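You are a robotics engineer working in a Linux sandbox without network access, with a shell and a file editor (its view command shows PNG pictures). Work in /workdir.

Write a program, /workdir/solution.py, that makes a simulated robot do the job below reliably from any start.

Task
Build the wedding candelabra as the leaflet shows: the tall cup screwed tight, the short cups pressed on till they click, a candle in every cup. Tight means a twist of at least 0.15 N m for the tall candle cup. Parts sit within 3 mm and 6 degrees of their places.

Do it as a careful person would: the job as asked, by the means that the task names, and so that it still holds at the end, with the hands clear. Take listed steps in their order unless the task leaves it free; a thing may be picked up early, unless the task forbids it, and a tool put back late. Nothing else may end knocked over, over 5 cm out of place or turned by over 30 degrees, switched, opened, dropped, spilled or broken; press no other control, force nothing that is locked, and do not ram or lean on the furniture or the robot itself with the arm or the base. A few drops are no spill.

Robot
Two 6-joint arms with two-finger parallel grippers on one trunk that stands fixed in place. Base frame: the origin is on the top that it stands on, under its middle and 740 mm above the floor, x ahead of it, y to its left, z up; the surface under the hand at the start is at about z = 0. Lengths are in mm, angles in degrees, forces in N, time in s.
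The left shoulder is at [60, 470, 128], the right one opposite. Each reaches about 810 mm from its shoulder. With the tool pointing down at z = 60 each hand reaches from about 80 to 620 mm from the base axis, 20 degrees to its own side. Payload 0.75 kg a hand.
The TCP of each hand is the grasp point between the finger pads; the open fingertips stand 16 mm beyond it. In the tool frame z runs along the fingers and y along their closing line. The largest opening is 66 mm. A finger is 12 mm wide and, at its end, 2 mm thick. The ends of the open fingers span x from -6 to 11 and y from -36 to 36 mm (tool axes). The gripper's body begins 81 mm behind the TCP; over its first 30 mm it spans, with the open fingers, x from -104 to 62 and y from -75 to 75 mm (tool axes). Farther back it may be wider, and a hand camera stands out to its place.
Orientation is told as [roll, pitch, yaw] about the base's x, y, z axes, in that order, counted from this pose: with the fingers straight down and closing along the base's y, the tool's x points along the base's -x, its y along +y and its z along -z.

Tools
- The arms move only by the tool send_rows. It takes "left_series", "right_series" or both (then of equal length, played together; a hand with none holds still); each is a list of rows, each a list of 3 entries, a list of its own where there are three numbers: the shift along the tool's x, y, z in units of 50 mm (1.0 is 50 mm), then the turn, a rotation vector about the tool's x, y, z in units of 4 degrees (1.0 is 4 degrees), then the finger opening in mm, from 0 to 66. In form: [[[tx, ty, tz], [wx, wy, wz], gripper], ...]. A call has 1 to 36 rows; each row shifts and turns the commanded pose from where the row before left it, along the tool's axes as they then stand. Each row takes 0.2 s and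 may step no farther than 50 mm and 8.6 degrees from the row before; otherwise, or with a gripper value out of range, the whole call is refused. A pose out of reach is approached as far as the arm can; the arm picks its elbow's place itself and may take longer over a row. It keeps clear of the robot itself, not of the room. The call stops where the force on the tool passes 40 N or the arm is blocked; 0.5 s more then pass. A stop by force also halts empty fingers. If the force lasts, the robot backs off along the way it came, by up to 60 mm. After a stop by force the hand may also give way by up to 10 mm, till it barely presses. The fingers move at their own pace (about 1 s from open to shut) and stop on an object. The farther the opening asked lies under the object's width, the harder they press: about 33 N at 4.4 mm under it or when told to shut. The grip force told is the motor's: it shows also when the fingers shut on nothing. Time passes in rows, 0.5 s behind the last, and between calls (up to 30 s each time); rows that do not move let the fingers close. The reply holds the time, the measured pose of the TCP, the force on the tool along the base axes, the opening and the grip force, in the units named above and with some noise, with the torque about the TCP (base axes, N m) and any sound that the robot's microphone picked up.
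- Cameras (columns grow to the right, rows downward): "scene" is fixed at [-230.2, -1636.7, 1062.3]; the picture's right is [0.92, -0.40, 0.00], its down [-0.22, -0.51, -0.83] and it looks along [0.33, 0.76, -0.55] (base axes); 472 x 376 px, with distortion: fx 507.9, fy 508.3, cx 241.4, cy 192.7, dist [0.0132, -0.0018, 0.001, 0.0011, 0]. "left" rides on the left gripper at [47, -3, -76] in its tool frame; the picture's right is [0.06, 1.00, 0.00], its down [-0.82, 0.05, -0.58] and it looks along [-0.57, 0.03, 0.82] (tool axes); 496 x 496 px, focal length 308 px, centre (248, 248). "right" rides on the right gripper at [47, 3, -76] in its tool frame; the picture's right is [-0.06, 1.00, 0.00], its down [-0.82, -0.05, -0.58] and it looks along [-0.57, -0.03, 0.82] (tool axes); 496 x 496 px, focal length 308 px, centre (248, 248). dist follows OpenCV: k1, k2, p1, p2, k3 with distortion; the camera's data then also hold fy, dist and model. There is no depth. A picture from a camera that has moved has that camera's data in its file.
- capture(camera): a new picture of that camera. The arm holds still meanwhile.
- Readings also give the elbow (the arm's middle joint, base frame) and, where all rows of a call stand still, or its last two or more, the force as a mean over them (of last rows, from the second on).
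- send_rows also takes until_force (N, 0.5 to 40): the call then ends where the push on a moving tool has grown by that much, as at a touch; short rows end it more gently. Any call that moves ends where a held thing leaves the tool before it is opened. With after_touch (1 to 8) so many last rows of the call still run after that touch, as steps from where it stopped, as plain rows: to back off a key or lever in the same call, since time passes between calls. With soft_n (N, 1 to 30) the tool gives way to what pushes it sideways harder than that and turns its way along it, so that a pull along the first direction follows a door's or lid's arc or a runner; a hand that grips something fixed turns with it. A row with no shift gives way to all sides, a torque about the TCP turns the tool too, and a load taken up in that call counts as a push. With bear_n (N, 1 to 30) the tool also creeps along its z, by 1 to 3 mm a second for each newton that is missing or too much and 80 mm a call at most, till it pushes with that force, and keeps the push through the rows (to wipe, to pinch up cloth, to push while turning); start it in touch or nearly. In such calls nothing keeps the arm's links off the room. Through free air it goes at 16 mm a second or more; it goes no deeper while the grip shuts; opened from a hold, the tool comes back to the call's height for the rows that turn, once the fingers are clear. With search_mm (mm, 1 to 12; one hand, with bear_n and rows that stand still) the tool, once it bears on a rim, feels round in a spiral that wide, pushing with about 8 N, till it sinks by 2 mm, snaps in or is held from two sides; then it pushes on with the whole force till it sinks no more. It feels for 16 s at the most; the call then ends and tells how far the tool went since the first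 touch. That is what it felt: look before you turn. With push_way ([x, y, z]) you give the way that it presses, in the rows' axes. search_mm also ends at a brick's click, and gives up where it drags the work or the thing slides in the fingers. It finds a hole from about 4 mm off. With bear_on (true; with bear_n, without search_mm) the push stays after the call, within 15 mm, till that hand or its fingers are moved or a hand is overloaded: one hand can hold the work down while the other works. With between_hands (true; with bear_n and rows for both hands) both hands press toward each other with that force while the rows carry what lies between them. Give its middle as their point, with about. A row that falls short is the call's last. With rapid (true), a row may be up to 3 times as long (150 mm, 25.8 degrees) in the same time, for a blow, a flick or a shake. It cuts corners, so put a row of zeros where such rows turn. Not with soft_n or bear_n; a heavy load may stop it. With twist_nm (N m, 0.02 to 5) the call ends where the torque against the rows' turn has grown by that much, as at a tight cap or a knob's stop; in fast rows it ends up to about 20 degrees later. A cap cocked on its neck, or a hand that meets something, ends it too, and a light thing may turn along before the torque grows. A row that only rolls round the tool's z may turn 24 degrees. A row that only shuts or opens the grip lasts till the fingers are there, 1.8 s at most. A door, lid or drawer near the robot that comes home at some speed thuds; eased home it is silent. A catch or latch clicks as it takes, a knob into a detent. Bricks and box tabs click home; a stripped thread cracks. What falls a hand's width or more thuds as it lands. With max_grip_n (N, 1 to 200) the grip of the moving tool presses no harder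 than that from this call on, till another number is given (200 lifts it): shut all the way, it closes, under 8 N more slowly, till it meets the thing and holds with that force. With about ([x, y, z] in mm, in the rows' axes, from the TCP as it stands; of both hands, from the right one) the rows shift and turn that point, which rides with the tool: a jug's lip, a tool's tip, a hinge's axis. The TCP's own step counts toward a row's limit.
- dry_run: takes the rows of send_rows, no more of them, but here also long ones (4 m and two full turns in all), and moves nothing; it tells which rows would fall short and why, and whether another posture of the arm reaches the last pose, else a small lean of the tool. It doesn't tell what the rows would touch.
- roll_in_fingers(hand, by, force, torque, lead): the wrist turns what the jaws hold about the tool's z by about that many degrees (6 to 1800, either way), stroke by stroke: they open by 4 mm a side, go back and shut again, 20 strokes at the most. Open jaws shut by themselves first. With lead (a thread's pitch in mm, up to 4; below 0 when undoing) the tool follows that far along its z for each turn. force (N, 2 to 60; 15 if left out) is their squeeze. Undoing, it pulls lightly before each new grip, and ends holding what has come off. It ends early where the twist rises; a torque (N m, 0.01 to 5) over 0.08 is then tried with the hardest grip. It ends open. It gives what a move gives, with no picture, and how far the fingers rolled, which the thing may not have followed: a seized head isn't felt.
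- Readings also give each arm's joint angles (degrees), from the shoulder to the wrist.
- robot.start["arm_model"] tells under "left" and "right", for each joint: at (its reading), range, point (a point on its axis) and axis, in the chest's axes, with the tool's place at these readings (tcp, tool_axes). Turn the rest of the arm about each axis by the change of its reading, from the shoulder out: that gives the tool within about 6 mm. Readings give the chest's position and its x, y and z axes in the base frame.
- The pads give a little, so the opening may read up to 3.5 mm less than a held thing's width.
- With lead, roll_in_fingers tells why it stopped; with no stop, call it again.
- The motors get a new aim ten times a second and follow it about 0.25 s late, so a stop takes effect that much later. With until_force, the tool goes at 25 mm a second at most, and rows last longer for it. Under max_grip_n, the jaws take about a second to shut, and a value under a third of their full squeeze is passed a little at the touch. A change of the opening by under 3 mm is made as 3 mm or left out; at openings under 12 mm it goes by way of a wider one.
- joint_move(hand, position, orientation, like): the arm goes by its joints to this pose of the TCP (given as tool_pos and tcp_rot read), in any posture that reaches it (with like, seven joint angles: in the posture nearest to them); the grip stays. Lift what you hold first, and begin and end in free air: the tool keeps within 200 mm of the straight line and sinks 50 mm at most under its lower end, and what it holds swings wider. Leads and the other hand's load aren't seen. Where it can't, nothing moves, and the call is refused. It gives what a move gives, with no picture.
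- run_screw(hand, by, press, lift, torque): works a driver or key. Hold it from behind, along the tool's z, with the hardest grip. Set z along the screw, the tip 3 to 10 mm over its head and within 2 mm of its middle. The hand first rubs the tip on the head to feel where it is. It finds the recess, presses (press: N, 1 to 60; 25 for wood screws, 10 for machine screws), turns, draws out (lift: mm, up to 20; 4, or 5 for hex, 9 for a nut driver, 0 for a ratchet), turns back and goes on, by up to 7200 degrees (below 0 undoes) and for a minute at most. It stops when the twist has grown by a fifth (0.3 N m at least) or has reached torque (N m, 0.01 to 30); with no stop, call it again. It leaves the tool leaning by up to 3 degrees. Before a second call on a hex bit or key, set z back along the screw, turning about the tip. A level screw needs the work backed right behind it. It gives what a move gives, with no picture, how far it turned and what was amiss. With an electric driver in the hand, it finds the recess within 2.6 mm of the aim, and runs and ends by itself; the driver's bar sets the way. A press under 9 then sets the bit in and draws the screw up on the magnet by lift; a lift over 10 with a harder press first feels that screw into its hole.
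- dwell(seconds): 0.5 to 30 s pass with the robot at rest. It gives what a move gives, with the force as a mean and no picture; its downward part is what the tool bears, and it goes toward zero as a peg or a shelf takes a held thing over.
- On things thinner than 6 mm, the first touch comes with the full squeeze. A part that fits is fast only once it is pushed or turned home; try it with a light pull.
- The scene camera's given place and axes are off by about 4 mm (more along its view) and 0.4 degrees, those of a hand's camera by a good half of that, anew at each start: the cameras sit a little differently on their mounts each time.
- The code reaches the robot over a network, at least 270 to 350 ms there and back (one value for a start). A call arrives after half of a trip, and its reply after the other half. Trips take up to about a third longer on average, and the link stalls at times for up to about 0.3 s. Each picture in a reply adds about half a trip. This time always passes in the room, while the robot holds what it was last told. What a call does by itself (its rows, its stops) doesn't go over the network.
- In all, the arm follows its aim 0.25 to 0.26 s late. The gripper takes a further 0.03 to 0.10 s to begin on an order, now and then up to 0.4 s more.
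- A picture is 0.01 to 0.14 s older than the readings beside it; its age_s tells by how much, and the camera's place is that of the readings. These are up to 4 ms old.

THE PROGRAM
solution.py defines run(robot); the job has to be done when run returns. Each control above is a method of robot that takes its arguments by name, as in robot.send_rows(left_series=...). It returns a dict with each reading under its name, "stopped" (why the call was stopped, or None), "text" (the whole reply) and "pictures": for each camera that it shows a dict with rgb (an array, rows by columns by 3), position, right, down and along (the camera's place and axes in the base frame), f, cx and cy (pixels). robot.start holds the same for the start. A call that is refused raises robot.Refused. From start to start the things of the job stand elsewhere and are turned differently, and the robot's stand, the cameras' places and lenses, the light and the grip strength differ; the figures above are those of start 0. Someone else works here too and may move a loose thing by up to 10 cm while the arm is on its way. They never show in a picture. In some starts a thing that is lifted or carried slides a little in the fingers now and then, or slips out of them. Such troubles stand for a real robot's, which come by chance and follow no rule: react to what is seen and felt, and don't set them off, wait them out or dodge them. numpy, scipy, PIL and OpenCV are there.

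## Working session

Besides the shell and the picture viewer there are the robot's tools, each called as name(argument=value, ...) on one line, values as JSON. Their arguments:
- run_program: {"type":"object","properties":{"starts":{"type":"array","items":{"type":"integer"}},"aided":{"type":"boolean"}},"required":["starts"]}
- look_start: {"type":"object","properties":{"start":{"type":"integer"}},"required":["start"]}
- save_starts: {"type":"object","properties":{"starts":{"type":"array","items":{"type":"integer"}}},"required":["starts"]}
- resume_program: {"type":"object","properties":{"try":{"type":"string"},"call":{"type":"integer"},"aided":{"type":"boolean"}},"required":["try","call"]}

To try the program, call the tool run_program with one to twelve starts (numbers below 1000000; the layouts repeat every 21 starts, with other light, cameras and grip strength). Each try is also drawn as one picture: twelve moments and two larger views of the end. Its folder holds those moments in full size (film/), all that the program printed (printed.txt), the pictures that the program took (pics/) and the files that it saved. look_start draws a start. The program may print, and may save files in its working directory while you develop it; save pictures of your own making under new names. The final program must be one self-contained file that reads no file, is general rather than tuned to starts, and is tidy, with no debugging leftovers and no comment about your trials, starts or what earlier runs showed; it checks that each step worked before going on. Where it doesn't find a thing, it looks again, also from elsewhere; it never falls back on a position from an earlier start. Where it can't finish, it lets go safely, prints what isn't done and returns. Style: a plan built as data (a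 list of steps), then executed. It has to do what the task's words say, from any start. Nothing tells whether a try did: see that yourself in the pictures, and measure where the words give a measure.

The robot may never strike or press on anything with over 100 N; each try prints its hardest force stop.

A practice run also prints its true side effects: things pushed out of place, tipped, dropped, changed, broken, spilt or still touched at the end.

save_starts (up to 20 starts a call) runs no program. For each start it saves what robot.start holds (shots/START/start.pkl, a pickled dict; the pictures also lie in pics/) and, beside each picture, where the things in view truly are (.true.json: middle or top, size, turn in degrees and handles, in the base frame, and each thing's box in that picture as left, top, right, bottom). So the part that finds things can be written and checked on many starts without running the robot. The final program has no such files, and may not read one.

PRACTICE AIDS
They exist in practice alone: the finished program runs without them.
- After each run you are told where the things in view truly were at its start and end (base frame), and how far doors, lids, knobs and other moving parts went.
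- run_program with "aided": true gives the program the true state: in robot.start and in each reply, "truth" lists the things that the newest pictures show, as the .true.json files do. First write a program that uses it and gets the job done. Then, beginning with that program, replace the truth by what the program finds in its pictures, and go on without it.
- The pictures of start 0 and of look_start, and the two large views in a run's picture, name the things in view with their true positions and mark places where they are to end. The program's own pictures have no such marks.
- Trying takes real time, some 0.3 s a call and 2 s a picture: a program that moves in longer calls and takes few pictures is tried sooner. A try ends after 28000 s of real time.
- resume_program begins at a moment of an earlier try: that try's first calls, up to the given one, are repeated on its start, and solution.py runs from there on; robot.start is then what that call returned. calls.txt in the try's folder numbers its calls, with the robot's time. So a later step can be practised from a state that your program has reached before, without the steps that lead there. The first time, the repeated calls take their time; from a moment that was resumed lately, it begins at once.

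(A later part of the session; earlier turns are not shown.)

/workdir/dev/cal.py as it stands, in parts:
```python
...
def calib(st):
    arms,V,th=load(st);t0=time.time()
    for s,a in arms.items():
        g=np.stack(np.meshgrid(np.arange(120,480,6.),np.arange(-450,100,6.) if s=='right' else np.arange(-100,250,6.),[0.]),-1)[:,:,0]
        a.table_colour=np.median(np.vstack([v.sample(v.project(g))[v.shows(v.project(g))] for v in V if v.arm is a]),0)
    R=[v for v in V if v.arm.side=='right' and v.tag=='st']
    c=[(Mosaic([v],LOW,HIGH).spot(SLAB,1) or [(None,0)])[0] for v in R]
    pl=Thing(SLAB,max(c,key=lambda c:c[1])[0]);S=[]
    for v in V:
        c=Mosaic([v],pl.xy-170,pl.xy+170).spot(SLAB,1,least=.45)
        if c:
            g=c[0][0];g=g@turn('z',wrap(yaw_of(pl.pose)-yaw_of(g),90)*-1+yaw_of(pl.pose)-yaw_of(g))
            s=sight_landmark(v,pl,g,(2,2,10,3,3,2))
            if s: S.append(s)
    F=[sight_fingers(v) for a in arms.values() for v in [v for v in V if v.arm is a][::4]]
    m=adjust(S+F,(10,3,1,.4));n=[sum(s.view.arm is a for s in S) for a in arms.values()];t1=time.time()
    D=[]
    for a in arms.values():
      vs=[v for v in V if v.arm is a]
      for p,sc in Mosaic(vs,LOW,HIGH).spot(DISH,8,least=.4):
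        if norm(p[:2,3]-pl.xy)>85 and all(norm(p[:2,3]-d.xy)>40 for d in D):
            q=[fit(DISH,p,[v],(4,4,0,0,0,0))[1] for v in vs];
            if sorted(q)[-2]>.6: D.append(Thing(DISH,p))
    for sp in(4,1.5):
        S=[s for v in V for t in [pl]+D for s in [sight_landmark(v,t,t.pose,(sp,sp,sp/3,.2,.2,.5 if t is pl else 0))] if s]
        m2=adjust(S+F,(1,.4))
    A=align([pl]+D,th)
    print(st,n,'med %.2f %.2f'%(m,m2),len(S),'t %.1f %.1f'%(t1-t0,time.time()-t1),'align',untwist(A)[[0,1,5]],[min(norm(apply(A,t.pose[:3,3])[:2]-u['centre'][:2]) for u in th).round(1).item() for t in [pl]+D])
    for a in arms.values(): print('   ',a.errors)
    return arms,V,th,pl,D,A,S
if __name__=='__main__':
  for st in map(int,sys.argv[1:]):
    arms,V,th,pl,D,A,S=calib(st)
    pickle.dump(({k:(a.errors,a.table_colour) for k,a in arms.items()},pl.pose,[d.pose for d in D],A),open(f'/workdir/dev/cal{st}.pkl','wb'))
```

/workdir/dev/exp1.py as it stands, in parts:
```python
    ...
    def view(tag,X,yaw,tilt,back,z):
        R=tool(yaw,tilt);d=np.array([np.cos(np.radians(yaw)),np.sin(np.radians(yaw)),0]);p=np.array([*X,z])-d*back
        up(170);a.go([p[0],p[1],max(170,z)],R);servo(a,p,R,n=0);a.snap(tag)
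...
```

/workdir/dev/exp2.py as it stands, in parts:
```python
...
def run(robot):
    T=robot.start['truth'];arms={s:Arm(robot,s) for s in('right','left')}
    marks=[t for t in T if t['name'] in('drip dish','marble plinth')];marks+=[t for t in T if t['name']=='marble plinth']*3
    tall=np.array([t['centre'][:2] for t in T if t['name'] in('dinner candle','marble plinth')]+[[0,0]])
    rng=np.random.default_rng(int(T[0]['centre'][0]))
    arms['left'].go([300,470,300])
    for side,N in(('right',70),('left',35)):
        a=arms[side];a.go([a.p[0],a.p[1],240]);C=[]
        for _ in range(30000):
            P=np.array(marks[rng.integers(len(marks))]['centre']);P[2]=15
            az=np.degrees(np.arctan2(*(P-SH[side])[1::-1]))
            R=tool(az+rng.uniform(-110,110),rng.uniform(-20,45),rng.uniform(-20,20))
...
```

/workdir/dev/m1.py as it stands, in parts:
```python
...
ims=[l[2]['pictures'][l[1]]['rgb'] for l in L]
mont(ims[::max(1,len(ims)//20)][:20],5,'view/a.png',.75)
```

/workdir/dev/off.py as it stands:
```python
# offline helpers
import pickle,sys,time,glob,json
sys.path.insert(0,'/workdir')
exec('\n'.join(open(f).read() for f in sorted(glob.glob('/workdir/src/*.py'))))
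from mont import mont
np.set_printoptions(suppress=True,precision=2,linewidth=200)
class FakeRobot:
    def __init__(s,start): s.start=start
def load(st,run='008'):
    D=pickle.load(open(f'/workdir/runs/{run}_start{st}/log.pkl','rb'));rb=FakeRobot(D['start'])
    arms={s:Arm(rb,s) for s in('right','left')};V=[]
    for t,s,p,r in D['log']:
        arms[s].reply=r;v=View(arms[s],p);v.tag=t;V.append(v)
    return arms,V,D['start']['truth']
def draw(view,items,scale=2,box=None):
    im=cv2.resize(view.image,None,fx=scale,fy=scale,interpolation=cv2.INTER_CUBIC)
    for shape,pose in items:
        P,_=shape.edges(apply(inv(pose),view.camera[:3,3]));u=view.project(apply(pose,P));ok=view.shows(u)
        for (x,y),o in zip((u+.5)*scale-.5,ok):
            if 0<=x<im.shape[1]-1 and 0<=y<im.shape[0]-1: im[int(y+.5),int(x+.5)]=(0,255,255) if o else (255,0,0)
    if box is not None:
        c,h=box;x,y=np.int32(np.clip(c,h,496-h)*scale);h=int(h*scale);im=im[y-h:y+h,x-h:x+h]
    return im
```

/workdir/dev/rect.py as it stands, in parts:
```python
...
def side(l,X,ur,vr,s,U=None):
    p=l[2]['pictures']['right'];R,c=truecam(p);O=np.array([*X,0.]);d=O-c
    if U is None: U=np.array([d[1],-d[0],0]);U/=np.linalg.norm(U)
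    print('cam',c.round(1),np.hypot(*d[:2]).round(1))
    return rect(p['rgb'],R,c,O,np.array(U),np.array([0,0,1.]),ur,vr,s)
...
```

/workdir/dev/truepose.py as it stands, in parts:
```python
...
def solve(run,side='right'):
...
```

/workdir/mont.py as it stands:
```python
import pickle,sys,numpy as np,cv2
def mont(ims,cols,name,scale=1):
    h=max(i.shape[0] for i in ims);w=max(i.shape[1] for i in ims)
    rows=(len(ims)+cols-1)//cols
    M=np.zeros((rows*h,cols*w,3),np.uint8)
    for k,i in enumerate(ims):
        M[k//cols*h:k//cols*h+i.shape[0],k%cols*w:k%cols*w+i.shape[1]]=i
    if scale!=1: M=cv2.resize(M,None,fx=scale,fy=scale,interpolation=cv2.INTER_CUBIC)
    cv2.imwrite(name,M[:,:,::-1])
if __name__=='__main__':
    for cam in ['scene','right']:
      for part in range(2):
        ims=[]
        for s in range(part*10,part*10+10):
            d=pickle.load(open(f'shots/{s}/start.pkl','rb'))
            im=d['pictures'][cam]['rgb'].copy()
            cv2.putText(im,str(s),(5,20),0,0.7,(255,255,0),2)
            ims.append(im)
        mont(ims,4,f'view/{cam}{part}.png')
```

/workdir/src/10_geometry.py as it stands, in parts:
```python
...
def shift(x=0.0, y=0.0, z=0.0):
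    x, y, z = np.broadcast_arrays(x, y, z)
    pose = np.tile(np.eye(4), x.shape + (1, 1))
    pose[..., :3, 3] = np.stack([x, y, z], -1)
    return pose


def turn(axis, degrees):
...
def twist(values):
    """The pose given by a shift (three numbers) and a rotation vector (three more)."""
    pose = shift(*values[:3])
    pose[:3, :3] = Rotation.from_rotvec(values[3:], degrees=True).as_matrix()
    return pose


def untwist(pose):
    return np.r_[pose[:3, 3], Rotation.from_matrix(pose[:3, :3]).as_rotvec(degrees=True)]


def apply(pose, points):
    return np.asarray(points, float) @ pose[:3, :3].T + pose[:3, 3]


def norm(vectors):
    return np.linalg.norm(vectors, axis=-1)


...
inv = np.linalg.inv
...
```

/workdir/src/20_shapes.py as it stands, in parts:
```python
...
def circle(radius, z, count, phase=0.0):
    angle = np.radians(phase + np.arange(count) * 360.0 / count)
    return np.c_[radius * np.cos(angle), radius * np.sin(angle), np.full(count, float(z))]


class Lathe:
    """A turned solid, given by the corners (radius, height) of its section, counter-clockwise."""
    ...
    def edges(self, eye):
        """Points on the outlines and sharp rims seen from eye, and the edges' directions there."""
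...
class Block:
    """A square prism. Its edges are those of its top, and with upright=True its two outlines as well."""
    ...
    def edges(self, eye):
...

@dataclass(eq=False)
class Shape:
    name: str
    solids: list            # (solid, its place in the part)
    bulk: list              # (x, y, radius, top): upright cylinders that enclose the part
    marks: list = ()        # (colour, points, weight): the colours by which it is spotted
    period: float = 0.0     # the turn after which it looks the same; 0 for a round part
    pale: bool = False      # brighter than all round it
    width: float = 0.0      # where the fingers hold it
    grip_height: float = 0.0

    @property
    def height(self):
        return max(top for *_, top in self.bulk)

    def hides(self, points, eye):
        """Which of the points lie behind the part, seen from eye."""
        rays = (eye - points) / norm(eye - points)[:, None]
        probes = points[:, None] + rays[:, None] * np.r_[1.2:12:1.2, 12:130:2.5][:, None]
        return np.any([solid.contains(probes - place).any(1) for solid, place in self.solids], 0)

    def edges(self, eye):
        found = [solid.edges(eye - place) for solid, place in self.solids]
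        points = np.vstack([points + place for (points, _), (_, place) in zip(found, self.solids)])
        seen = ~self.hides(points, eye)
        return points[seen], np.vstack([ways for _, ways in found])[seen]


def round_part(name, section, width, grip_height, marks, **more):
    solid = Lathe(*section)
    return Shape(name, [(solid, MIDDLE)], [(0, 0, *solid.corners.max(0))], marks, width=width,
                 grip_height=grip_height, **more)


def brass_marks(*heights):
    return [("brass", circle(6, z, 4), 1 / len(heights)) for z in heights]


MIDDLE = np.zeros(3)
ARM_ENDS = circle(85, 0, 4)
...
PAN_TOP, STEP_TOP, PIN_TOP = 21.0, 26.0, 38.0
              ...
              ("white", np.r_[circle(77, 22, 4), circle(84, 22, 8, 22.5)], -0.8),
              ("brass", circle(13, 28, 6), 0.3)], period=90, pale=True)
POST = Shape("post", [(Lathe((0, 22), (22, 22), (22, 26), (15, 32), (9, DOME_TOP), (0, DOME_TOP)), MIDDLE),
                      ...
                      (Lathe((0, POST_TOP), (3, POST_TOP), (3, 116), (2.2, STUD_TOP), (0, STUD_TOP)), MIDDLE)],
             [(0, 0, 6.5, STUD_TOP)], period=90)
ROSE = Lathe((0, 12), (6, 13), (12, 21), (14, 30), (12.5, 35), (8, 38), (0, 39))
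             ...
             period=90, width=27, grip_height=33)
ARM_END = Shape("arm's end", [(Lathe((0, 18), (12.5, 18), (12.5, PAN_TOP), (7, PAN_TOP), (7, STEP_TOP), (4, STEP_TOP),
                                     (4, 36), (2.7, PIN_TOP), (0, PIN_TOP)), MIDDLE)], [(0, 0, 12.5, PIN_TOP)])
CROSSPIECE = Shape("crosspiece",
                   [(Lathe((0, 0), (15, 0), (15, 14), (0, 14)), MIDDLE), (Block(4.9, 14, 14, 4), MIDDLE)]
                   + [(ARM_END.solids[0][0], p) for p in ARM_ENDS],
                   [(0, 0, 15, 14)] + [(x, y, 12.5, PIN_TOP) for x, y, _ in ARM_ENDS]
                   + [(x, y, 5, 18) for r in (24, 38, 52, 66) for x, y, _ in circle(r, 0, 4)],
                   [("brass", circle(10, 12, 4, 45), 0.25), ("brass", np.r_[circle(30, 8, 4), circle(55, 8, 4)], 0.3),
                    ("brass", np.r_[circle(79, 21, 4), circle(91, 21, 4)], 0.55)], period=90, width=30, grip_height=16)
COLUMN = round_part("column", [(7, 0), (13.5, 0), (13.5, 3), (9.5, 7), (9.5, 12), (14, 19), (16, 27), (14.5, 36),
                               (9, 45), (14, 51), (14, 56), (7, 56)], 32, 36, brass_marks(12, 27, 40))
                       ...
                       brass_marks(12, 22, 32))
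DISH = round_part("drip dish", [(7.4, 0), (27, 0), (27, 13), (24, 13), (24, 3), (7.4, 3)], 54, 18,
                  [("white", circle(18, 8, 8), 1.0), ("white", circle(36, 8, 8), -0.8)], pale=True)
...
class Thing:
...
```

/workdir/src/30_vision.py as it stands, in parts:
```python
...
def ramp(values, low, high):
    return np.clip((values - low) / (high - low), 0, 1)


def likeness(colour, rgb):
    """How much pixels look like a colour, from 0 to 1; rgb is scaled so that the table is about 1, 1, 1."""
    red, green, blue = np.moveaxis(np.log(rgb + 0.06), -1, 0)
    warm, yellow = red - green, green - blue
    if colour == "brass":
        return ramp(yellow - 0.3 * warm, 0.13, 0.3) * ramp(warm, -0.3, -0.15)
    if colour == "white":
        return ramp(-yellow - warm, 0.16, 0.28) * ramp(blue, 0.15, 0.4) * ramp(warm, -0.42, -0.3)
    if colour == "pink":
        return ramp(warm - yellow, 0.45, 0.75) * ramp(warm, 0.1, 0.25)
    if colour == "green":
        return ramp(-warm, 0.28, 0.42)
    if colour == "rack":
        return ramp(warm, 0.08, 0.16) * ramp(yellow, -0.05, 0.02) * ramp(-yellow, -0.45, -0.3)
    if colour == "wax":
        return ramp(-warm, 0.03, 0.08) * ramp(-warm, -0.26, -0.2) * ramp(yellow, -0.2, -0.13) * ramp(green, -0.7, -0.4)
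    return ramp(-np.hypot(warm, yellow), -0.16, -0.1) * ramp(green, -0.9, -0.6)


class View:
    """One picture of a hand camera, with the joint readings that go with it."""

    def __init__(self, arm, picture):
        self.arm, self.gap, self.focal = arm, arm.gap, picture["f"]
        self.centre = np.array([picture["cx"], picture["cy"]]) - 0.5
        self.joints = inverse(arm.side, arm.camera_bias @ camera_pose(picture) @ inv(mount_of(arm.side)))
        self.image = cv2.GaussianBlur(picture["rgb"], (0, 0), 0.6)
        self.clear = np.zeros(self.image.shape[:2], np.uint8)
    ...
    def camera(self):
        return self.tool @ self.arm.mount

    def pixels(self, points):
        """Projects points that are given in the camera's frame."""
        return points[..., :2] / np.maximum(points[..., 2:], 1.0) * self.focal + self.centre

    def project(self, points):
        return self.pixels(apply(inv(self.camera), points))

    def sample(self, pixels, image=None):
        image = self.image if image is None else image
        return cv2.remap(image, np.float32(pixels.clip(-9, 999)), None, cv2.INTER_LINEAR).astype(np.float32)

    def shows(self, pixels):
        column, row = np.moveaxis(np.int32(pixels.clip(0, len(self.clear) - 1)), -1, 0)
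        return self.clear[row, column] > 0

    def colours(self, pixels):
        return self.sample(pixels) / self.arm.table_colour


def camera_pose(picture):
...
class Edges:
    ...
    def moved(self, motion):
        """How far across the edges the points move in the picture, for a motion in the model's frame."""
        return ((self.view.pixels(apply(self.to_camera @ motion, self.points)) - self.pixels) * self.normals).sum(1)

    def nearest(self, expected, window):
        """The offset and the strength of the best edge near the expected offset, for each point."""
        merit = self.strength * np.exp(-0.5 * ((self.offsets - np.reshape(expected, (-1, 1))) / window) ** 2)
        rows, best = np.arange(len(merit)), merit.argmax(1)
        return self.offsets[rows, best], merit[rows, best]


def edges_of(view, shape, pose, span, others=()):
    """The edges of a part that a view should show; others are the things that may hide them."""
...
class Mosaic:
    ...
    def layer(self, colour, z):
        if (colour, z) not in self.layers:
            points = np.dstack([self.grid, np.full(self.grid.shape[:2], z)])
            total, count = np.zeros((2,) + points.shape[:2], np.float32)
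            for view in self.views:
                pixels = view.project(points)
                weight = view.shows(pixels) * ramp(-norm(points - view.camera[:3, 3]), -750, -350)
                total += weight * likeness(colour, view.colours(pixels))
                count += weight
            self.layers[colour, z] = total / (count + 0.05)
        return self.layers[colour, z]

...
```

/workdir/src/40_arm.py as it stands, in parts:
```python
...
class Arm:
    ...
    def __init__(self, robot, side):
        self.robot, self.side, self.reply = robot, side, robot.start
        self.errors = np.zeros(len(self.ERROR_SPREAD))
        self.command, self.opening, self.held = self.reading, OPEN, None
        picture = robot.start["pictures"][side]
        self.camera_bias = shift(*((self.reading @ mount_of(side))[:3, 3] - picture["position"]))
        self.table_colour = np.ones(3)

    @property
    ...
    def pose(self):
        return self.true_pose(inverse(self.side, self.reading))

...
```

```bash
cd /workdir; cat > dev/det0.py <<'E'
exec(open('/workdir/dev/cal.py').read().split("if __name__")[0])
def loadcal(st):
    arms,V,th=load(st);c,pl,D,A=pickle.load(open(f'/workdir/dev/cal{st}.pkl','rb'))
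    for k,a in arms.items(): a.errors,a.table_colour=c[k]
    return arms,V,th,Thing(SLAB,pl),[Thing(DISH,d) for d in D],A
NAMES={'plinth':SLAB,'ring':RING,'column':COLUMN,'crosspiece':CROSSPIECE,'dish':DISH,'candle':CANDLE,'tall':TALL_CUP,'short':SHORT_CUP}
def truths(th,A):
    return [Thing(NAMES[t['name'].split()[0 if 'cup' in t['name'] else -1]],inv(A)@shift(*t['centre'][:2],8 if t['name']=='dinner candle' else 0)@turn('z',t['yaw'])) for t in th]
if __name__=='__main__':
    ims=[];stats={}
    for st in (0,1,3,11,13,16,18):
        arms,V,th,pl,D,A=loadcal(st);T=truths(th,A)
        for a in arms.values():
            vs=[v for v in V if v.arm is a]
            def col(P):
                C=[v.sample(v.project(P)[None])[0][v.shows(v.project(P))] for v in vs if norm(v.camera[:3,3]-P[0])<480]
                return np.vstack(C) if C else np.zeros((0,3))
            w=col(apply(pl.pose,circle(45,22,24)));w=w[w.max(1)<250];w=np.median(w/w[:,1:2],0)*np.median(w[:,1]);print(st,a.side,w,a.table_colour)
            cand=[t for t in T if t.shape is CANDLE];rk=np.array([(a_.pose[:3,3]+b.pose[:3,3])/2+[0,0,18] for a_,b in zip(cand,cand[1:])])
            ring=[t for t in T if t.shape is RING][0]
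            sets={'dish':[apply(d.pose,circle(17,6,8)) for d in D],'wood':[apply(d.pose,circle(36,0,8)) for d in D]+[apply(ring.pose,circle(85,0,12))],'plinth':[apply(pl.pose,circle(45,22,24))],
              'brass':[apply(t.pose,circle(5,z,4)) for t in T if t.shape in(COLUMN,TALL_CUP,SHORT_CUP) for z in(12,22,32)],'wax':[apply(t.pose,circle(4,z,4)) for t in cand for z in(50,70,90)],
              'green':[apply(ring.pose,circle(28,8,16))],'pink':[apply(ring.pose,circle(48,33,4))],'rack':[p+circle(3,0,4) for p in rk]}
            for k,Ps in sets.items():
                C=np.vstack([col(P) for P in Ps])/w;stats.setdefault(k,[]).append(np.log(C+.03))
        if st in(1,18):
          for sh in NAMES.values():
            t=[t for t in T if t.shape is sh][0]
            vs=sorted([v for v in V if v.shows(v.project(apply(t.pose,np.r_[circle(20,0,4),circle(20,sh.height,4)]))).all()],key=lambda v:norm(v.camera[:3,3]-t.pose[:3,3]))
            p,q=fit(sh,t.pose,vs[:6],(2,2,0,0,0,2 if sh.period else 0));v=vs[0]
            h=int(np.ptp(v.project(apply(p,sh.edges(apply(inv(p),v.camera[:3,3]))[0])),axis=0).max()*.58)
            im=draw(v,[(sh,p)],max(2,int(round(230/h))),(v.project(apply(p,[0,0,sh.height/2])),h));ims.append(cv2.resize(im,(460,460),interpolation=cv2.INTER_AREA));print('  ',sh.name,round(q,2),untwist(inv(t.pose)@p)[[0,1,5]])
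    for k,L in stats.items():
        L=np.vstack(L);f=np.c_[L[:,0]-L[:,1],L[:,1]-L[:,2],L[:,1]];print(k,'warm,yellow,level',np.percentile(f,[5,25,50,75,95],axis=0).T.tolist().__repr__()[:0],*np.percentile(f,[5,25,50,75,95],axis=0).T)
    mont(ims,4,'view/a.png')
E
python3 dev/det0.py
```

```text
0 right [202.83 198.   195.89] [103.  89.  73.]
0 left [234.  234.  226.2] [108.  93.  73.]
1 right [236.04 228.5  226.58] [157. 137. 118.]
1 left [235.44 229.5  226.45] [133. 113.  91.]
   plinth 1.0 [-0.7  -0.49  0.15]
   rose ring 0.64 [-0.8  -0.73  0.03]
   column 0.62 [ 1.16 -1.72 -0.  ]
   crosspiece 0.72 [-1.33  0.65  0.44]
   drip dish 0.89 [-0.07  0.21 -0.  ]
   candle 0.79 [-0.56 -0.08 -0.  ]
   tall cup 0.75 [-0.93  0.62 -0.  ]
   short cup 0.8 [ 0.09 -0.6  -0.  ]
3 right [228.61 224.   227.69] [136. 120. 105.]
3 left [233.   238.   241.89] [118. 105.  88.]
11 right [207.98 210.   213.35] [137. 124. 109.]
11 left [242.14 238.   235.  ] [135. 117.  96.]
13 right [226.92 222.   222.  ] [142. 124. 106.]
13 left [230.14 227.   223.92] [122. 105.  83.]
16 right [212.96 205.   202.96] [129. 111.  94.]
16 left [239.29 228.5  222.59] [133. 111.  88.]
18 right [231.21 222.   222.  ] [138. 119. 102.]
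18 left [217.   217.   217.46] [113.  99.  81.]
   plinth 0.98 [-0.3   0.02  0.4 ]
   rose ring 0.7 [-0.72 -1.81 -0.05]
   column 0.66 [ 0.09 -1.69 -0.  ]
   crosspiece 0.83 [-0.05 -0.59  0.23]
   drip dish 0.91 [-0.33  0.16 -0.  ]
   candle 0.81 [0.39 0.06 0.  ]
   tall cup 0.81 [ 0.58  0.3  -0.  ]
   short cup 0.92 [ 0.55 -0.05 -0.  ]
dish warm,yellow,level  [-0.    0.02  0.04  0.05  0.06] [-0.08 -0.07 -0.06 -0.04 -0.01] [-0.34 -0.2  -0.11 -0.01  0.1 ]
wood warm,yellow,level  [0.04 0.09 0.11 0.12 0.14] [-0.04  0.11  0.16  0.18  0.21] [-1.   -0.8  -0.67 -0.54 -0.23]
plinth warm,yellow,level  [-0.03 -0.01 -0.    0.    0.02] [-0.01 -0.    0.    0.    0.02] [-0.15  0.    0.06  0.11  0.16]
brass warm,yellow,level  [0.02 0.21 0.31 0.36 0.58] [0.23 0.7  0.89 1.02 1.48] [-1.91 -1.4  -1.09 -0.77  0.07]
wax warm,yellow,level  [0.02 0.04 0.06 0.07 0.09] [0.11 0.15 0.16 0.18 0.21] [-0.8  -0.57 -0.44 -0.33 -0.19]
green warm,yellow,level  [-0.24 -0.22 -0.21 -0.12  0.56] [-0.21  0.31  0.41  0.45  0.48] [-1.47 -1.26 -1.05 -0.82 -0.44]
pink warm,yellow,level  [0.54 0.61 0.66 0.72 0.79] [-0.32 -0.28 -0.26 -0.23 -0.2 ] [-1.86 -1.51 -1.35 -1.2  -0.93]
rack warm,yellow,level  [0.05 0.16 0.25 0.28 0.3 ] [0.15 0.21 0.27 0.34 0.38] [-1.18 -0.98 -0.88 -0.75 -0.42]
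```

View /workdir/view/a.png

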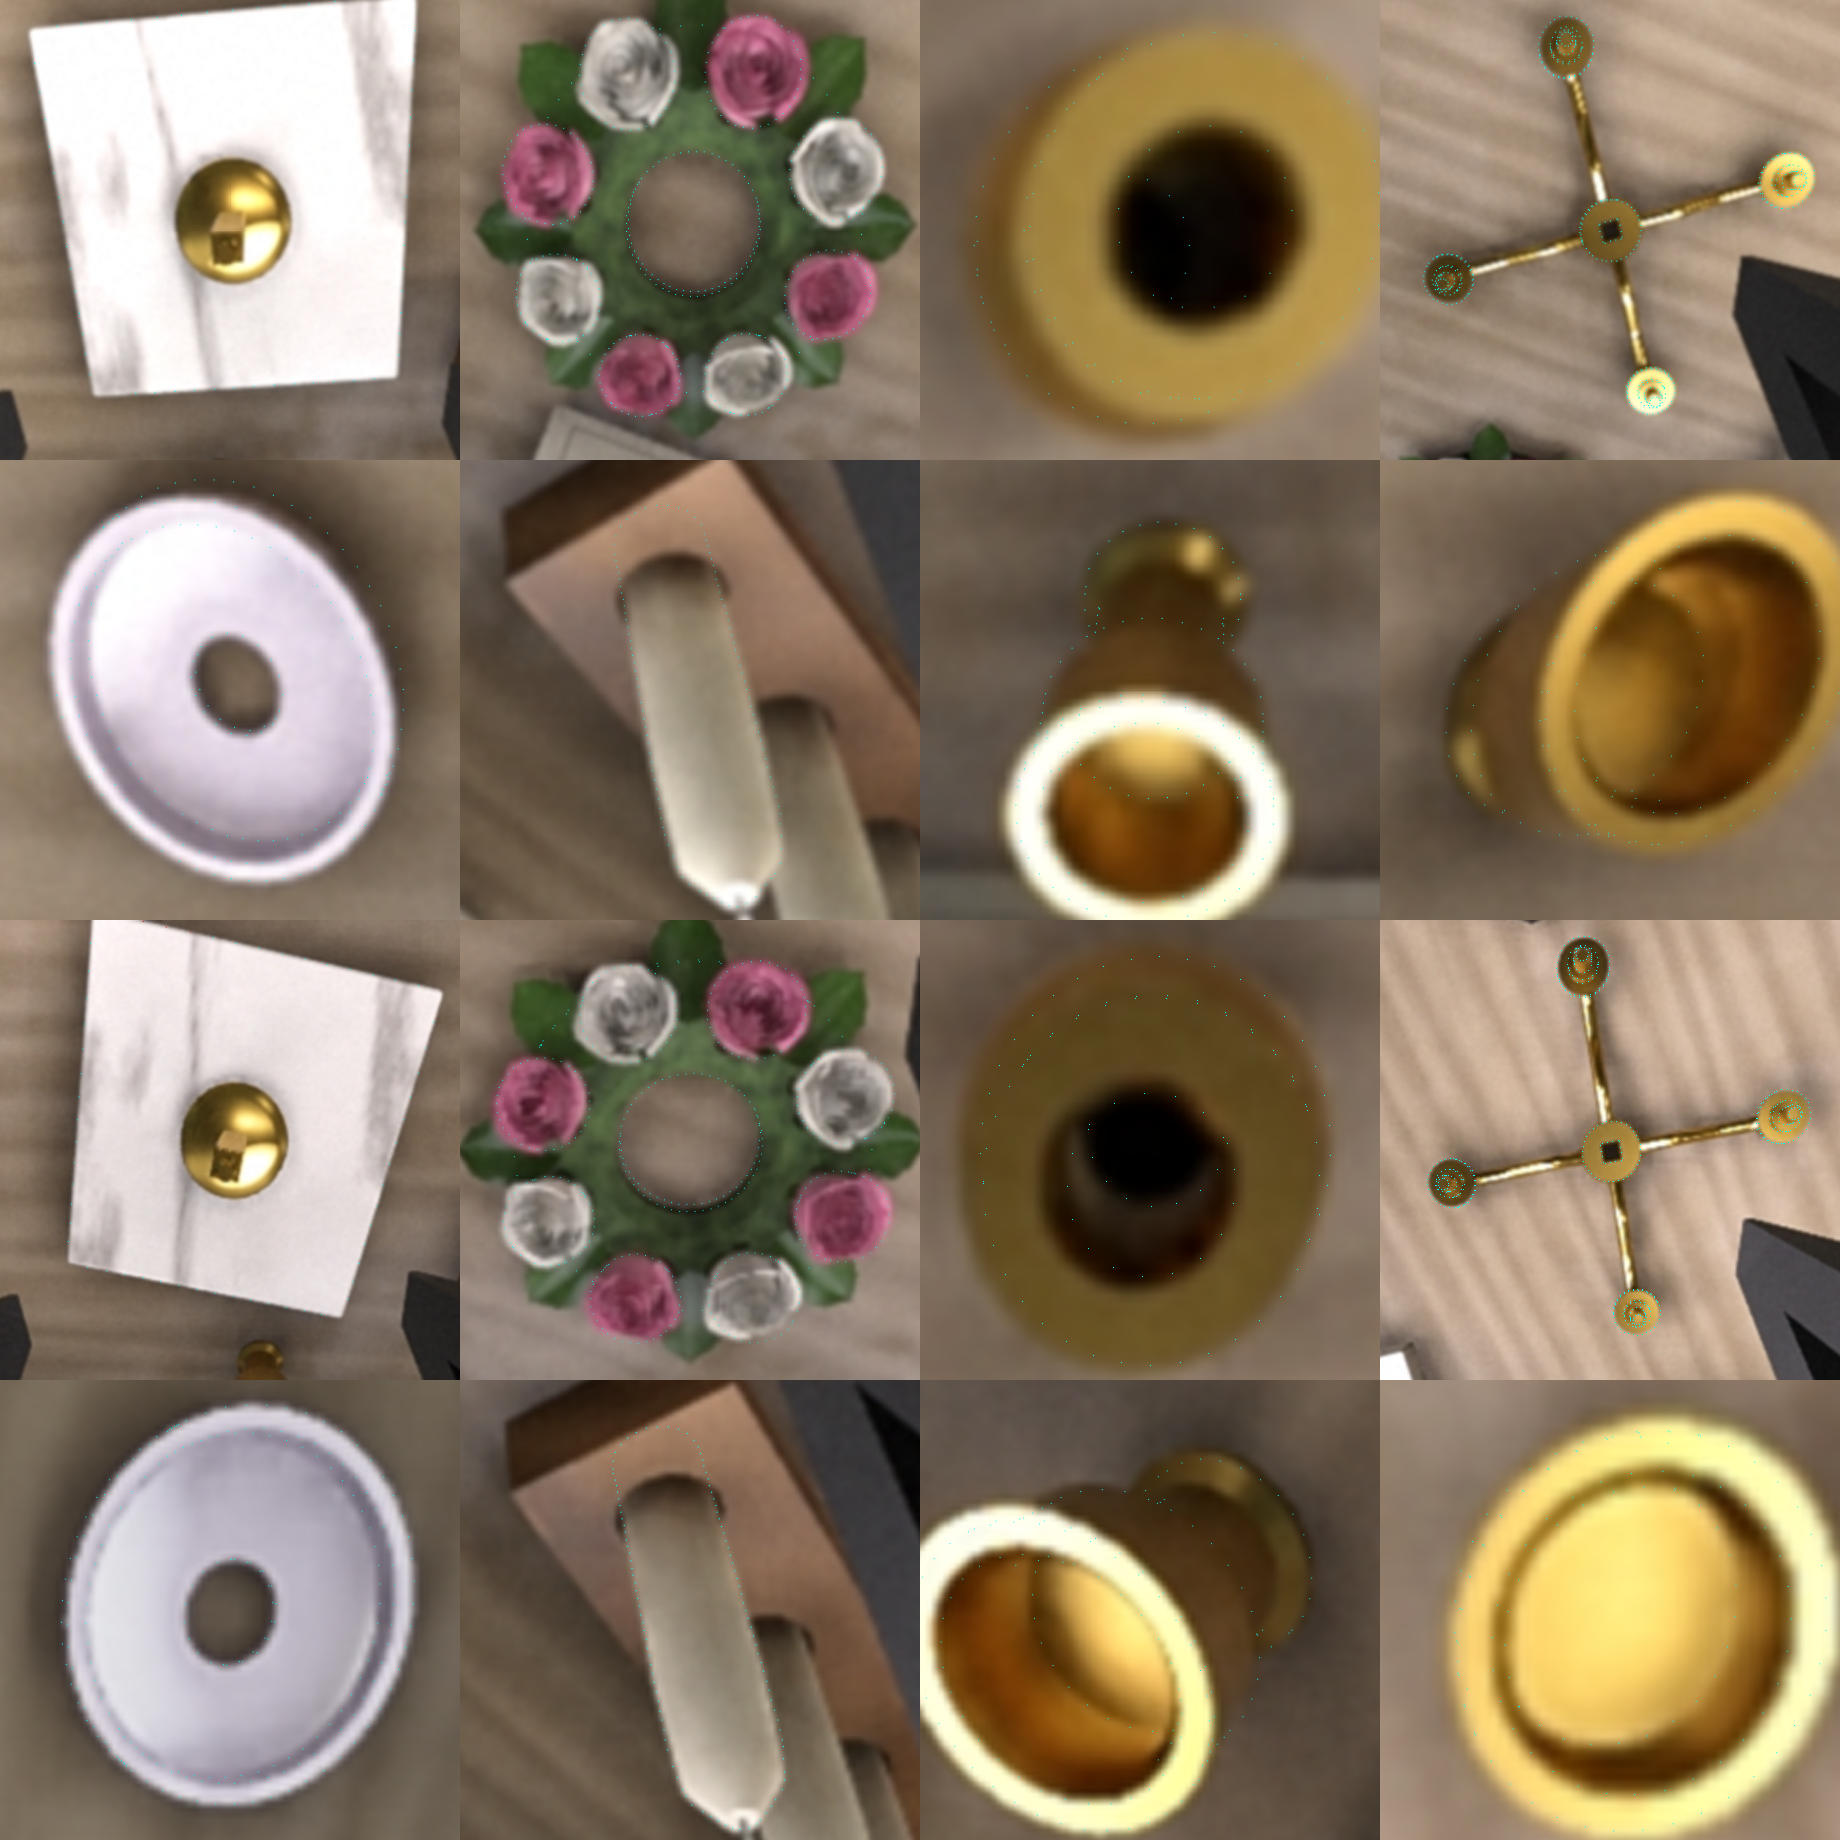

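```bash
cd /workdir; python3 - <<'E'
import re
s=open('src/20_shapes.py').read()
s=s.replace("[(7.4, 0), (27, 0), (27, 13), (24, 13), (24, 3), (7.4, 3)]","[(7.4, 0), (13, 0), (27, 7), (27, 13), (24.3, 13), (24.3, 8), (12, 3), (7.4, 3)]")
open('src/20_shapes.py','w').write(s)
E
cat > dev/prof.py <<'E'
exec(open('/workdir/dev/det0.py').read().split("if __name__")[0])
def refine(shape,items,wins=(2,1.5,1,.8,.7),free=(2,2,0,0,0,0),sig=1.):
    # items: [(pose,[views],spread)]
    c0=shape.solids[0][0].corners.copy();c=c0.copy();n=len(c);items=[list(i) for i in items]
    for w in wins:
        shape.solids=[(Lathe(*c),MIDDLE)];L=shape.solids[0][0];H=np.eye(2*n)/sig**2*20;g=H@(c0-c).ravel();res=[]
        for it in items:
            it[0],q=fit(shape,it[0],it[1],it[2]);Js=[];rs=[];ws=[]
            if q<.4: continue
            for v in it[1]:
                e=edges_of(v,shape,it[0],5)
                if not e: continue
                o,m=e.nearest(0,w);P=e.points;rz=np.c_[norm(P[:,:2]),P[:,2]]
                t=np.clip(((rz[:,None]-c)*L.steps).sum(2)/(L.steps**2).sum(1),0,1);d=norm(rz[:,None]-c-t[...,None]*L.steps);k=d.argmin(1);t=t[np.arange(len(k)),k]
                W=np.zeros((len(k),n));W[np.arange(len(k)),k]=1-t;W[np.arange(len(k)),(k+1)%n]+=t
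                f=lambda dP:((v.pixels(apply(e.to_camera,P+.01*dP))-e.pixels)*e.normals).sum(1)/.01
                dr=f(P*[1,1,0]/rz[:,:1].clip(.01));dz=f(np.array([0,0,1.]))
                Js.append(np.c_[np.stack([W*dr[:,None],W*dz[:,None]],2).reshape(len(k),-1),np.transpose([e.moved(twist(s))/.01 for s in .01*np.eye(6)])]);rs.append(o);ws.append(m/(1+(o/w)**2))
            J=np.vstack(Js);r=np.hstack(rs);ww=np.hstack(ws);A=J.T@(J*ww[:,None]);b=J.T@(ww*r);A[2*n:,2*n:]+=np.diag(np.maximum(it[2],1e-3)**-2.)
            K=A[:2*n,2*n:]@inv(A[2*n:,2*n:]);H+=A[:2*n,:2*n]-K@A[2*n:,:2*n];g+=b[:2*n]-K@b[2*n:];res.append(r[ww>.15])
        c=c+np.linalg.solve(H,g).reshape(-1,2);c[c0[:,0]==0,0]=0;c[:,1]=np.maximum(c[:,1],0)
    print(shape.name,len(res),'med %.2f'%np.median(abs(np.hstack(res))),[tuple(x) for x in c.round(1).tolist()],flush=True)
if __name__=='__main__':
    data=[loadcal(st) for st in(1,3,11,16,18)]
    for name in sys.argv[1:]:
        sh=ARM_END if name=='end' else NAMES[name];items=[]
        for arms,V,th,pl,D,A in data:
            T=[t.pose for t in truths(th,A) if t.shape is sh]
            if name=='end': T=[t.pose@shift(*p) for t in truths(th,A) if t.shape is CROSSPIECE for p in ARM_ENDS]
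            for p in T:
                vs=sorted([v for v in V if v.shows(v.project(apply(p,np.r_[circle(15,0,4),circle(15,sh.height,4)]))).all() and norm(v.camera[:3,3]-p[:3,3])<470],key=lambda v:norm(v.camera[:3,3]-p[:3,3]))
                if vs: items.append((p,vs[:12],(1.5,1.5,0,0,0,0)))
        refine(sh,items)
E
export OMP_NUM_THREADS=1 OPENBLAS_NUM_THREADS=1; (python3 dev/prof.py dish tall column > /tmp/o1 2>&1 & python3 dev/prof.py short end candle > /tmp/o2 2>&1; wait); cat /tmp/o1 /tmp/o2 | tail -20
python3 - <<'E'
import pickle,cv2
from mont import mont
L=pickle.load(open('runs/006_start4/log.pkl','rb'))
g=lambda i,x,y,h:cv2.resize(L[i][2]['pictures'][L[i][1]]['rgb'][max(0,y-h):y+h,x-h:x+h],(450,450),interpolation=cv2.INTER_CUBIC)
mont([g(14,243,105,65),g(16,243,110,65),g(41,230,240,110),g(42,245,290,60)],4,'view/a.png')
E
```

```text
Traceback (most recent call last):
  File "/workdir/dev/prof.py", line 1, in <module>
    exec(open('/workdir/dev/det0.py').read().split("if __name__")[0])
    ~~~~^^^^^^^^^^^^^^^^^^^^^^^^^^^^^^^^^^^^^^^^^^^^^^^^^^^^^^^^^^^^^
  File "<string>", line 1
    exec(open('/workdir/dev/cal.py').read().split("
                                                  ^
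SyntaxError: unterminated string literal (detected at line 1)
Traceback (most recent call last):
  File "/workdir/dev/prof.py", line 1, in <module>
    exec(open('/workdir/dev/det0.py').read().split("if __name__")[0])
    ~~~~^^^^^^^^^^^^^^^^^^^^^^^^^^^^^^^^^^^^^^^^^^^^^^^^^^^^^^^^^^^^^
  File "<string>", line 1
    exec(open('/workdir/dev/cal.py').read().split("
                                                  ^
SyntaxError: unterminated string literal (detected at line 1)
```

View /workdir/view/a.png

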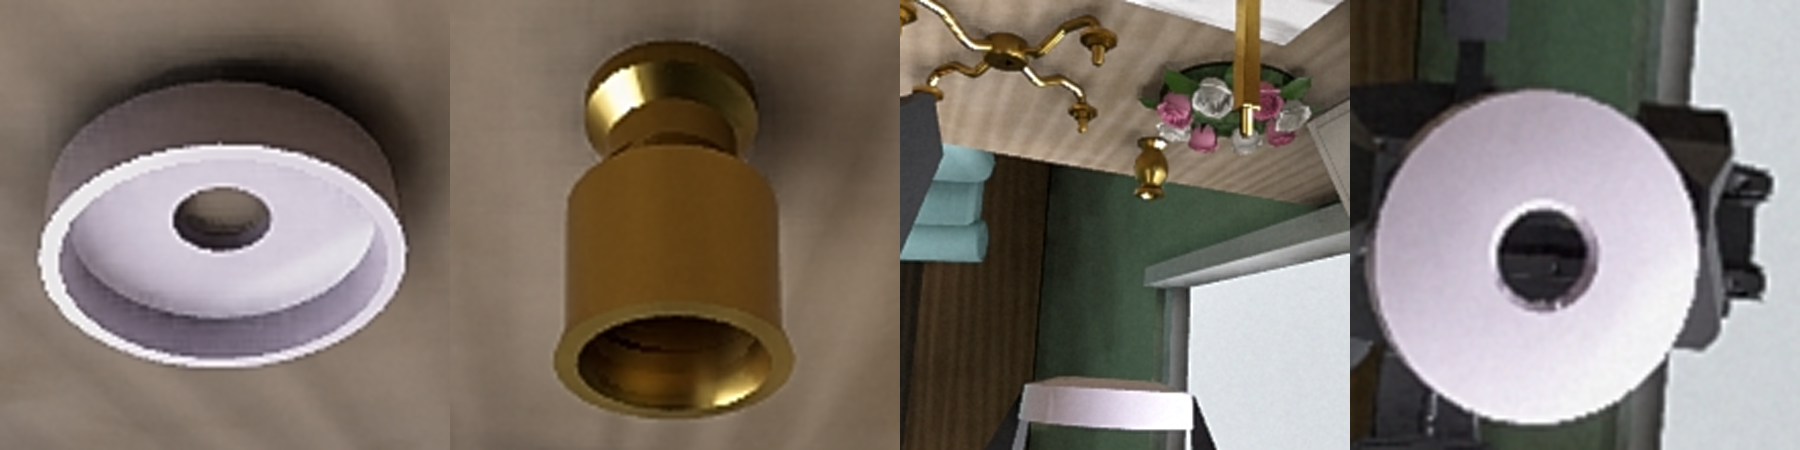

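```bash
cd /workdir; sed -i 's/\[(7.4, 0), (13, 0), (27, 7), (27, 13), (24.3, 13), (24.3, 8), (12, 3), (7.4, 3)\]/[(7.4, 0), (12, 0), (27, 3), (27, 13), (24.3, 13), (24.3, 6), (7.4, 4)]/' src/20_shapes.py
sed -i "1s/.*/exec(open('\/workdir\/dev\/cal.py').read().rsplit('\\\\nif __'+'name__',1)[0])/" dev/det0.py; sed -i "1s/.*/exec(open('\/workdir\/dev\/det0.py').read().rsplit('\\\\nif __'+'name__',1)[0])/" dev/prof.py
export OMP_NUM_THREADS=1 OPENBLAS_NUM_THREADS=1; (python3 dev/prof.py dish tall column > /tmp/o1 2>&1 & python3 dev/prof.py short end candle > /tmp/o2 2>&1; wait); cat /tmp/o1 /tmp/o2 | tail -20
```

```text
drip dish 20 med 0.15 [(8.5, 1.0), (12.0, 0.0), (25.2, 2.1), (27.1, 12.8), (24.2, 12.6), (24.2, 3.9), (7.1, 3.7)]
tall cup 5 med 0.26 [(0.0, 0.0), (11.5, 0.0), (11.4, 3.1), (8.9, 6.0), (8.8, 31.0), (14.0, 36.2), (14.1, 57.4), (15.8, 58.3), (16.2, 59.3), (12.4, 59.4), (11.5, 55.9), (10.8, 37.9), (0.0, 38.0)]
column 5 med 0.30 [(6.9, 0.0), (14.2, 0.0), (13.5, 3.0), (9.5, 7.0), (9.5, 12.0), (14.8, 18.7), (16.8, 27.0), (14.5, 36.0), (9.0, 45.0), (13.7, 51.1), (15.0, 55.4), (7.7, 55.7)]
short cup 10 med 0.26 [(0.0, 0.0), (11.8, 0.0), (11.8, 3.0), (8.5, 6.0), (8.5, 11.0), (14.1, 15.4), (14.4, 36.2), (15.6, 37.3), (16.1, 38.2), (12.5, 38.3), (11.6, 34.9), (10.9, 16.7), (0.0, 17.0)]
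arm's end 20 med 0.25 [(0.0, 18.0), (11.5, 18.3), (11.9, 20.9), (7.0, 21.2), (6.8, 25.9), (3.9, 26.0), (4.0, 35.7), (2.5, 37.8), (0.0, 38.0)]
candle 25 med 0.21 [(0.0, 0.0), (10.9, 0.3), (10.3, 91.5), (9.0, 100.4), (3.5, 109.0), (0.0, 109.0)]
```

```bash
cd /workdir; python3 - <<'E'
import re
s=open('src/20_shapes.py').read()
a=s.index('COLUMN = round_part');b=s.index('@dataclass(eq=False)\nclass Thing')
s=s[:a]+'''COLUMN = round_part("column", [(7, 0), (14, 0), (13.7, 3), (9.5, 7), (9.5, 12), (14.6, 19), (16.4, 27), (14.5, 36),
                               (9, 45), (13.8, 51), (14.4, 55.7), (7.4, 55.8)], 32, 36, brass_marks(12, 27, 39))
TALL_CUP = round_part("tall cup", [(0, 0), (11.4, 0), (11.4, 3), (8.8, 6), (8.8, 31), (14, 36), (14.1, 57.3),
                                   (15.5, 58.3), (15.6, 59.7), (12.4, 59.7), (11.3, 56), (11, 38), (0, 38)], 28, 53,
                      brass_marks(12, 33, 48))
SHORT_CUP = round_part("short cup", [(0, 0), (11.7, 0), (11.7, 3), (8.5, 6), (8.5, 11), (14.1, 15.3), (14.2, 36.3),
                                     (15.5, 37.3), (15.6, 38.7), (12.4, 38.7), (11.3, 35), (11, 17), (0, 17)], 28, 32,
                       brass_marks(12, 21, 33))
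DISH = round_part("drip dish", [(8.5, 0.7), (12, 0), (25.4, 2.2), (27.1, 12.8), (24.2, 12.7), (24.2, 4), (7.2, 3.7)],
                  54, 18, [("white", circle(18, 8, 8), 1.0), ("white", circle(36, 8, 8), -0.8)])
CANDLE = round_part("candle", [(0, 0), (10.6, 0), (10.4, 91.5), (9, 100.5), (3.4, 109), (0, 109)], 21, 70, [])
RACK_HOLES = np.c_[np.arange(-100, 101, 50.0), np.zeros(5), np.full(5, 8.0)]
RACK = Shape("candle rack", [(Block(23, 0, 30, 2), hole * [1, 1, 0]) for hole in RACK_HOLES],
             [(x, 0, 26, 30) for x in range(-100, 101, 25)],
             [("rack", np.array([(x, y, 27) for x in range(-115, 116, 23) for y in (-16, 16)]), 1.0),
              ("rack", np.array([(x, y, 27) for x in range(-100, 101, 50) for y in (-42, 42)]), -0.4),
              ("rack", np.array([(x, y, 27) for x in (-142, 142) for y in (-12, 12)]), -0.3)], period=180)


'''+s[b:]
s=s.replace("(12.5, 18), (12.5, PAN_TOP)","(11.7, 18), (11.9, PAN_TOP)").replace(", period=90, pale=True)",", period=90)").replace("    pale: bool = False      # brighter than all round it\n","")
s=s.replace("marks, **more):","marks):").replace(""", marks, width=width,
                 grip_height=grip_height, **more)""",", marks, 0, width, grip_height)")
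open('src/20_shapes.py','w').write(s)
s=open('src/30_vision.py').read()
a=s.index('def likeness');b=s.index('class View')
s=s[:a]+'''def likeness(colour, rgb):
    """How much pixels look like one of the named colours, from 0 to 1."""
    red, green, blue = np.moveaxis(np.log(rgb / 225 + 0.03), -1, 0)
    warm, yellow = red - green, green - blue
    if colour == "brass":
        return ramp(yellow - 0.6 * warm, 0.17, 0.33) * ramp(warm, -0.12, -0.04)
    if colour == "white":
        return ramp(yellow, 0.1, 0.05) * ramp(green, -0.9, -0.6) * ramp(warm, 0.2, 0.12)
    if colour == "pink":
        return ramp(warm - yellow, 0.4, 0.7) * ramp(warm, 0.25, 0.4)
    if colour == "green":
        return ramp(warm, -0.05, -0.13)
    if colour == "rack":
        return ramp(warm, 0.16, 0.23) * ramp(yellow, 0.1, 0.17) * ramp(yellow, 0.65, 0.5)
    return ramp(abs(warm - 0.11), 0.11, 0.07) * ramp(abs(yellow - 0.15), 0.16, 0.12) * ramp(green, -1.5, -1.2)


'''+s[b:]
s=s.replace('''
    def colours(self, pixels):
        return self.sample(pixels) / self.arm.table_colour
''','').replace("view.colours(pixels)","view.sample(pixels)")
s+='''

def stereo_points(first, second):
    """Points on textured surfaces, from two views taken side by side."""
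    def grey(view):
        return cv2.cvtColor(view.image, cv2.COLOR_RGB2GRAY).astype(np.float32)[::2, ::2]

    def mean(image):
        return cv2.blur(image, (5, 5))

    a, b = grey(first), grey(second)
    lens = np.array([[first.focal / 2, 0, first.centre[0] / 2], [0, first.focal / 2, first.centre[1] / 2], [0, 0, 1]])
    step = inv(second.camera) @ first.camera
    spread_a = mean(a * a) - mean(a) ** 2
    nearness = np.linspace(1 / 1500, 1 / 100, 110)
    match = np.zeros((len(nearness),) + a.shape, np.float32)
    for layer, near in zip(match, nearness):
        plane = lens @ (step[:3, :3] + np.outer(step[:3, 3], [0, 0, near])) @ inv(lens)
        warped, clear = (cv2.warpPerspective(image, plane, a.shape, flags=cv2.INTER_LINEAR | cv2.WARP_INVERSE_MAP)
                         for image in (b, second.clear[::2, ::2].astype(np.float32)))
        layer[:] = ((mean(a * warped) - mean(a) * mean(warped)) * (mean(clear) > 0.99)
                    / np.sqrt((spread_a + 2) * (mean(warped * warped) - mean(warped) ** 2 + 2)))
    best, index = match.max(0), match.argmax(0)
    rival = np.where(abs(np.arange(len(nearness))[:, None, None] - index) > 3, match, -1).max(0)
    good = (best > 0.88) & (best - rival > 0.12) & (mean(first.clear[::2, ::2].astype(np.float32)) > 0.99)
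    labels = np.where(good, index + 9, 0).astype(np.int16)
    cv2.filterSpeckles(labels, 0, 25, 2)
    rows, columns = np.nonzero(labels)
    rays = np.c_[columns, rows, np.ones(len(rows))] @ inv(lens).T
    return apply(first.camera, rays / nearness[index[rows, columns], None])
'''
open('src/30_vision.py','w').write(s)
s=open('src/40_arm.py').read().replace("        self.table_colour = np.ones(3)\n","");open('src/40_arm.py','w').write(s)
s=open('dev/cal.py').read();a=s.index("    for s,a in arms.items():\n        g=");b=s.index("    R=[v for");s=s[:a]+s[b:];s=s.replace("(a.errors,a.table_colour)","(a.errors,0)").replace("    for a in arms.values(): print('   ',a.errors)\n","    print('   sag',*[a.errors[17:] for a in arms.values()])\n");open('dev/cal.py','w').write(s)
E
export OMP_NUM_THREADS=1 OPENBLAS_NUM_THREADS=1; (python3 dev/cal.py 0 1 3 11 > /tmp/o1 2>&1 & python3 dev/cal.py 13 16 18 > /tmp/o2 2>&1; wait); cat /tmp/o1 /tmp/o2 | tail -20
cat > dev/obs.py <<'E'
exec(open('/workdir/dev/det0.py').read().rsplit('\nif __'+'name__',1)[0])
ims=[]
for st in(0,3,11,16):
    arms,V,th,pl,D,A=loadcal(st);t=time.time()
    P=np.vstack([stereo_points(a,b) for a,b in zip(V,V[1:]) if a.tag=='st']);P=P[(P[:,2]>15)&(P[:,2]<400)]
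    H=np.zeros((170,250));i=np.int32((P[:,0]+50)/5);j=np.int32((P[:,1]+800)/5);k=(i>=0)&(i<170)&(j>=0)&(j<250);np.maximum.at(H,(i[k],j[k]),P[k,2]);print(len(P),time.time()-t)
    im=cv2.applyColorMap(np.uint8(H/400*255),cv2.COLORMAP_JET)[...,::-1]*(H>0)[...,None];im=cv2.resize(np.uint8(im),None,fx=3,fy=3,interpolation=cv2.INTER_NEAREST)
    for u in th: cv2.circle(im,(int((u['centre'][1]+800)*.6),int((u['centre'][0]+50)*.6)),8,(255,255,255),1)
    ims.append(im[::-1,::-1])
mont(ims,2,'view/a.png')
E
python3 dev/obs.py
```

```text
0 [13, 10] med 0.13 0.23 156 t 5.6 8.6 align [ 3.36 -0.83  0.12] [0.3, 0.1, 0.3, 0.8, 0.3]
   sag [ 0.77  0.49 -1.34] [ 0.1  -0.25  0.24]
1 [15, 14] med 0.13 0.24 130 t 5.8 8.0 align [-5.49 -0.42  0.11] [0.6, 0.2, 0.5, 0.4, 0.5]
   sag [ 0.02  0.05 -0.28] [ 0.12 -0.23 -0.43]
3 [18, 15] med 0.13 0.24 135 t 5.8 8.3 align [ 1.83 -1.43  0.21] [0.5, 0.4, 0.6, 0.5, 0.1]
   sag [ 0.28 -0.04  0.22] [ 0.18 -0.1   0.15]
11 [16, 15] med 0.12 0.15 126 t 4.9 5.8 align [ 0.9  -1.18  0.  ] [0.2, 0.4, 0.2, 0.3, 0.2]
   sag [ 0.04 -0.13 -0.39] [ 0.06 -0.19 -0.23]
13 [17, 11] med 0.13 0.21 149 t 5.8 8.7 align [ 2.98  0.03 -0.12] [0.2, 0.2, 0.4, 0.2, 0.4]
   sag [ 0.07 -0.05 -0.52] [ 0.1  -0.65  0.54]
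16 [15, 8] med 0.12 0.25 115 t 5.8 7.5 align [-1.29 -1.05 -0.5 ] [0.1, 0.1, 0.1, 0.5, 0.4]
   sag [-0.03 -0.35 -0.78] [-0.09 -0.12 -0.17]
18 [15, 17] med 0.11 0.18 114 t 5.8 7.0 align [-3.34  1.1   0.16] [0.2, 0.5, 0.2, 0.2, 0.1]
   sag [ 0.06 -0.1  -0.6 ] [ 0.1  -0.19 -0.22]
51230 2.163792848587036
48455 2.1561098098754883
44841 2.0896682739257812
46144 2.110793113708496
```

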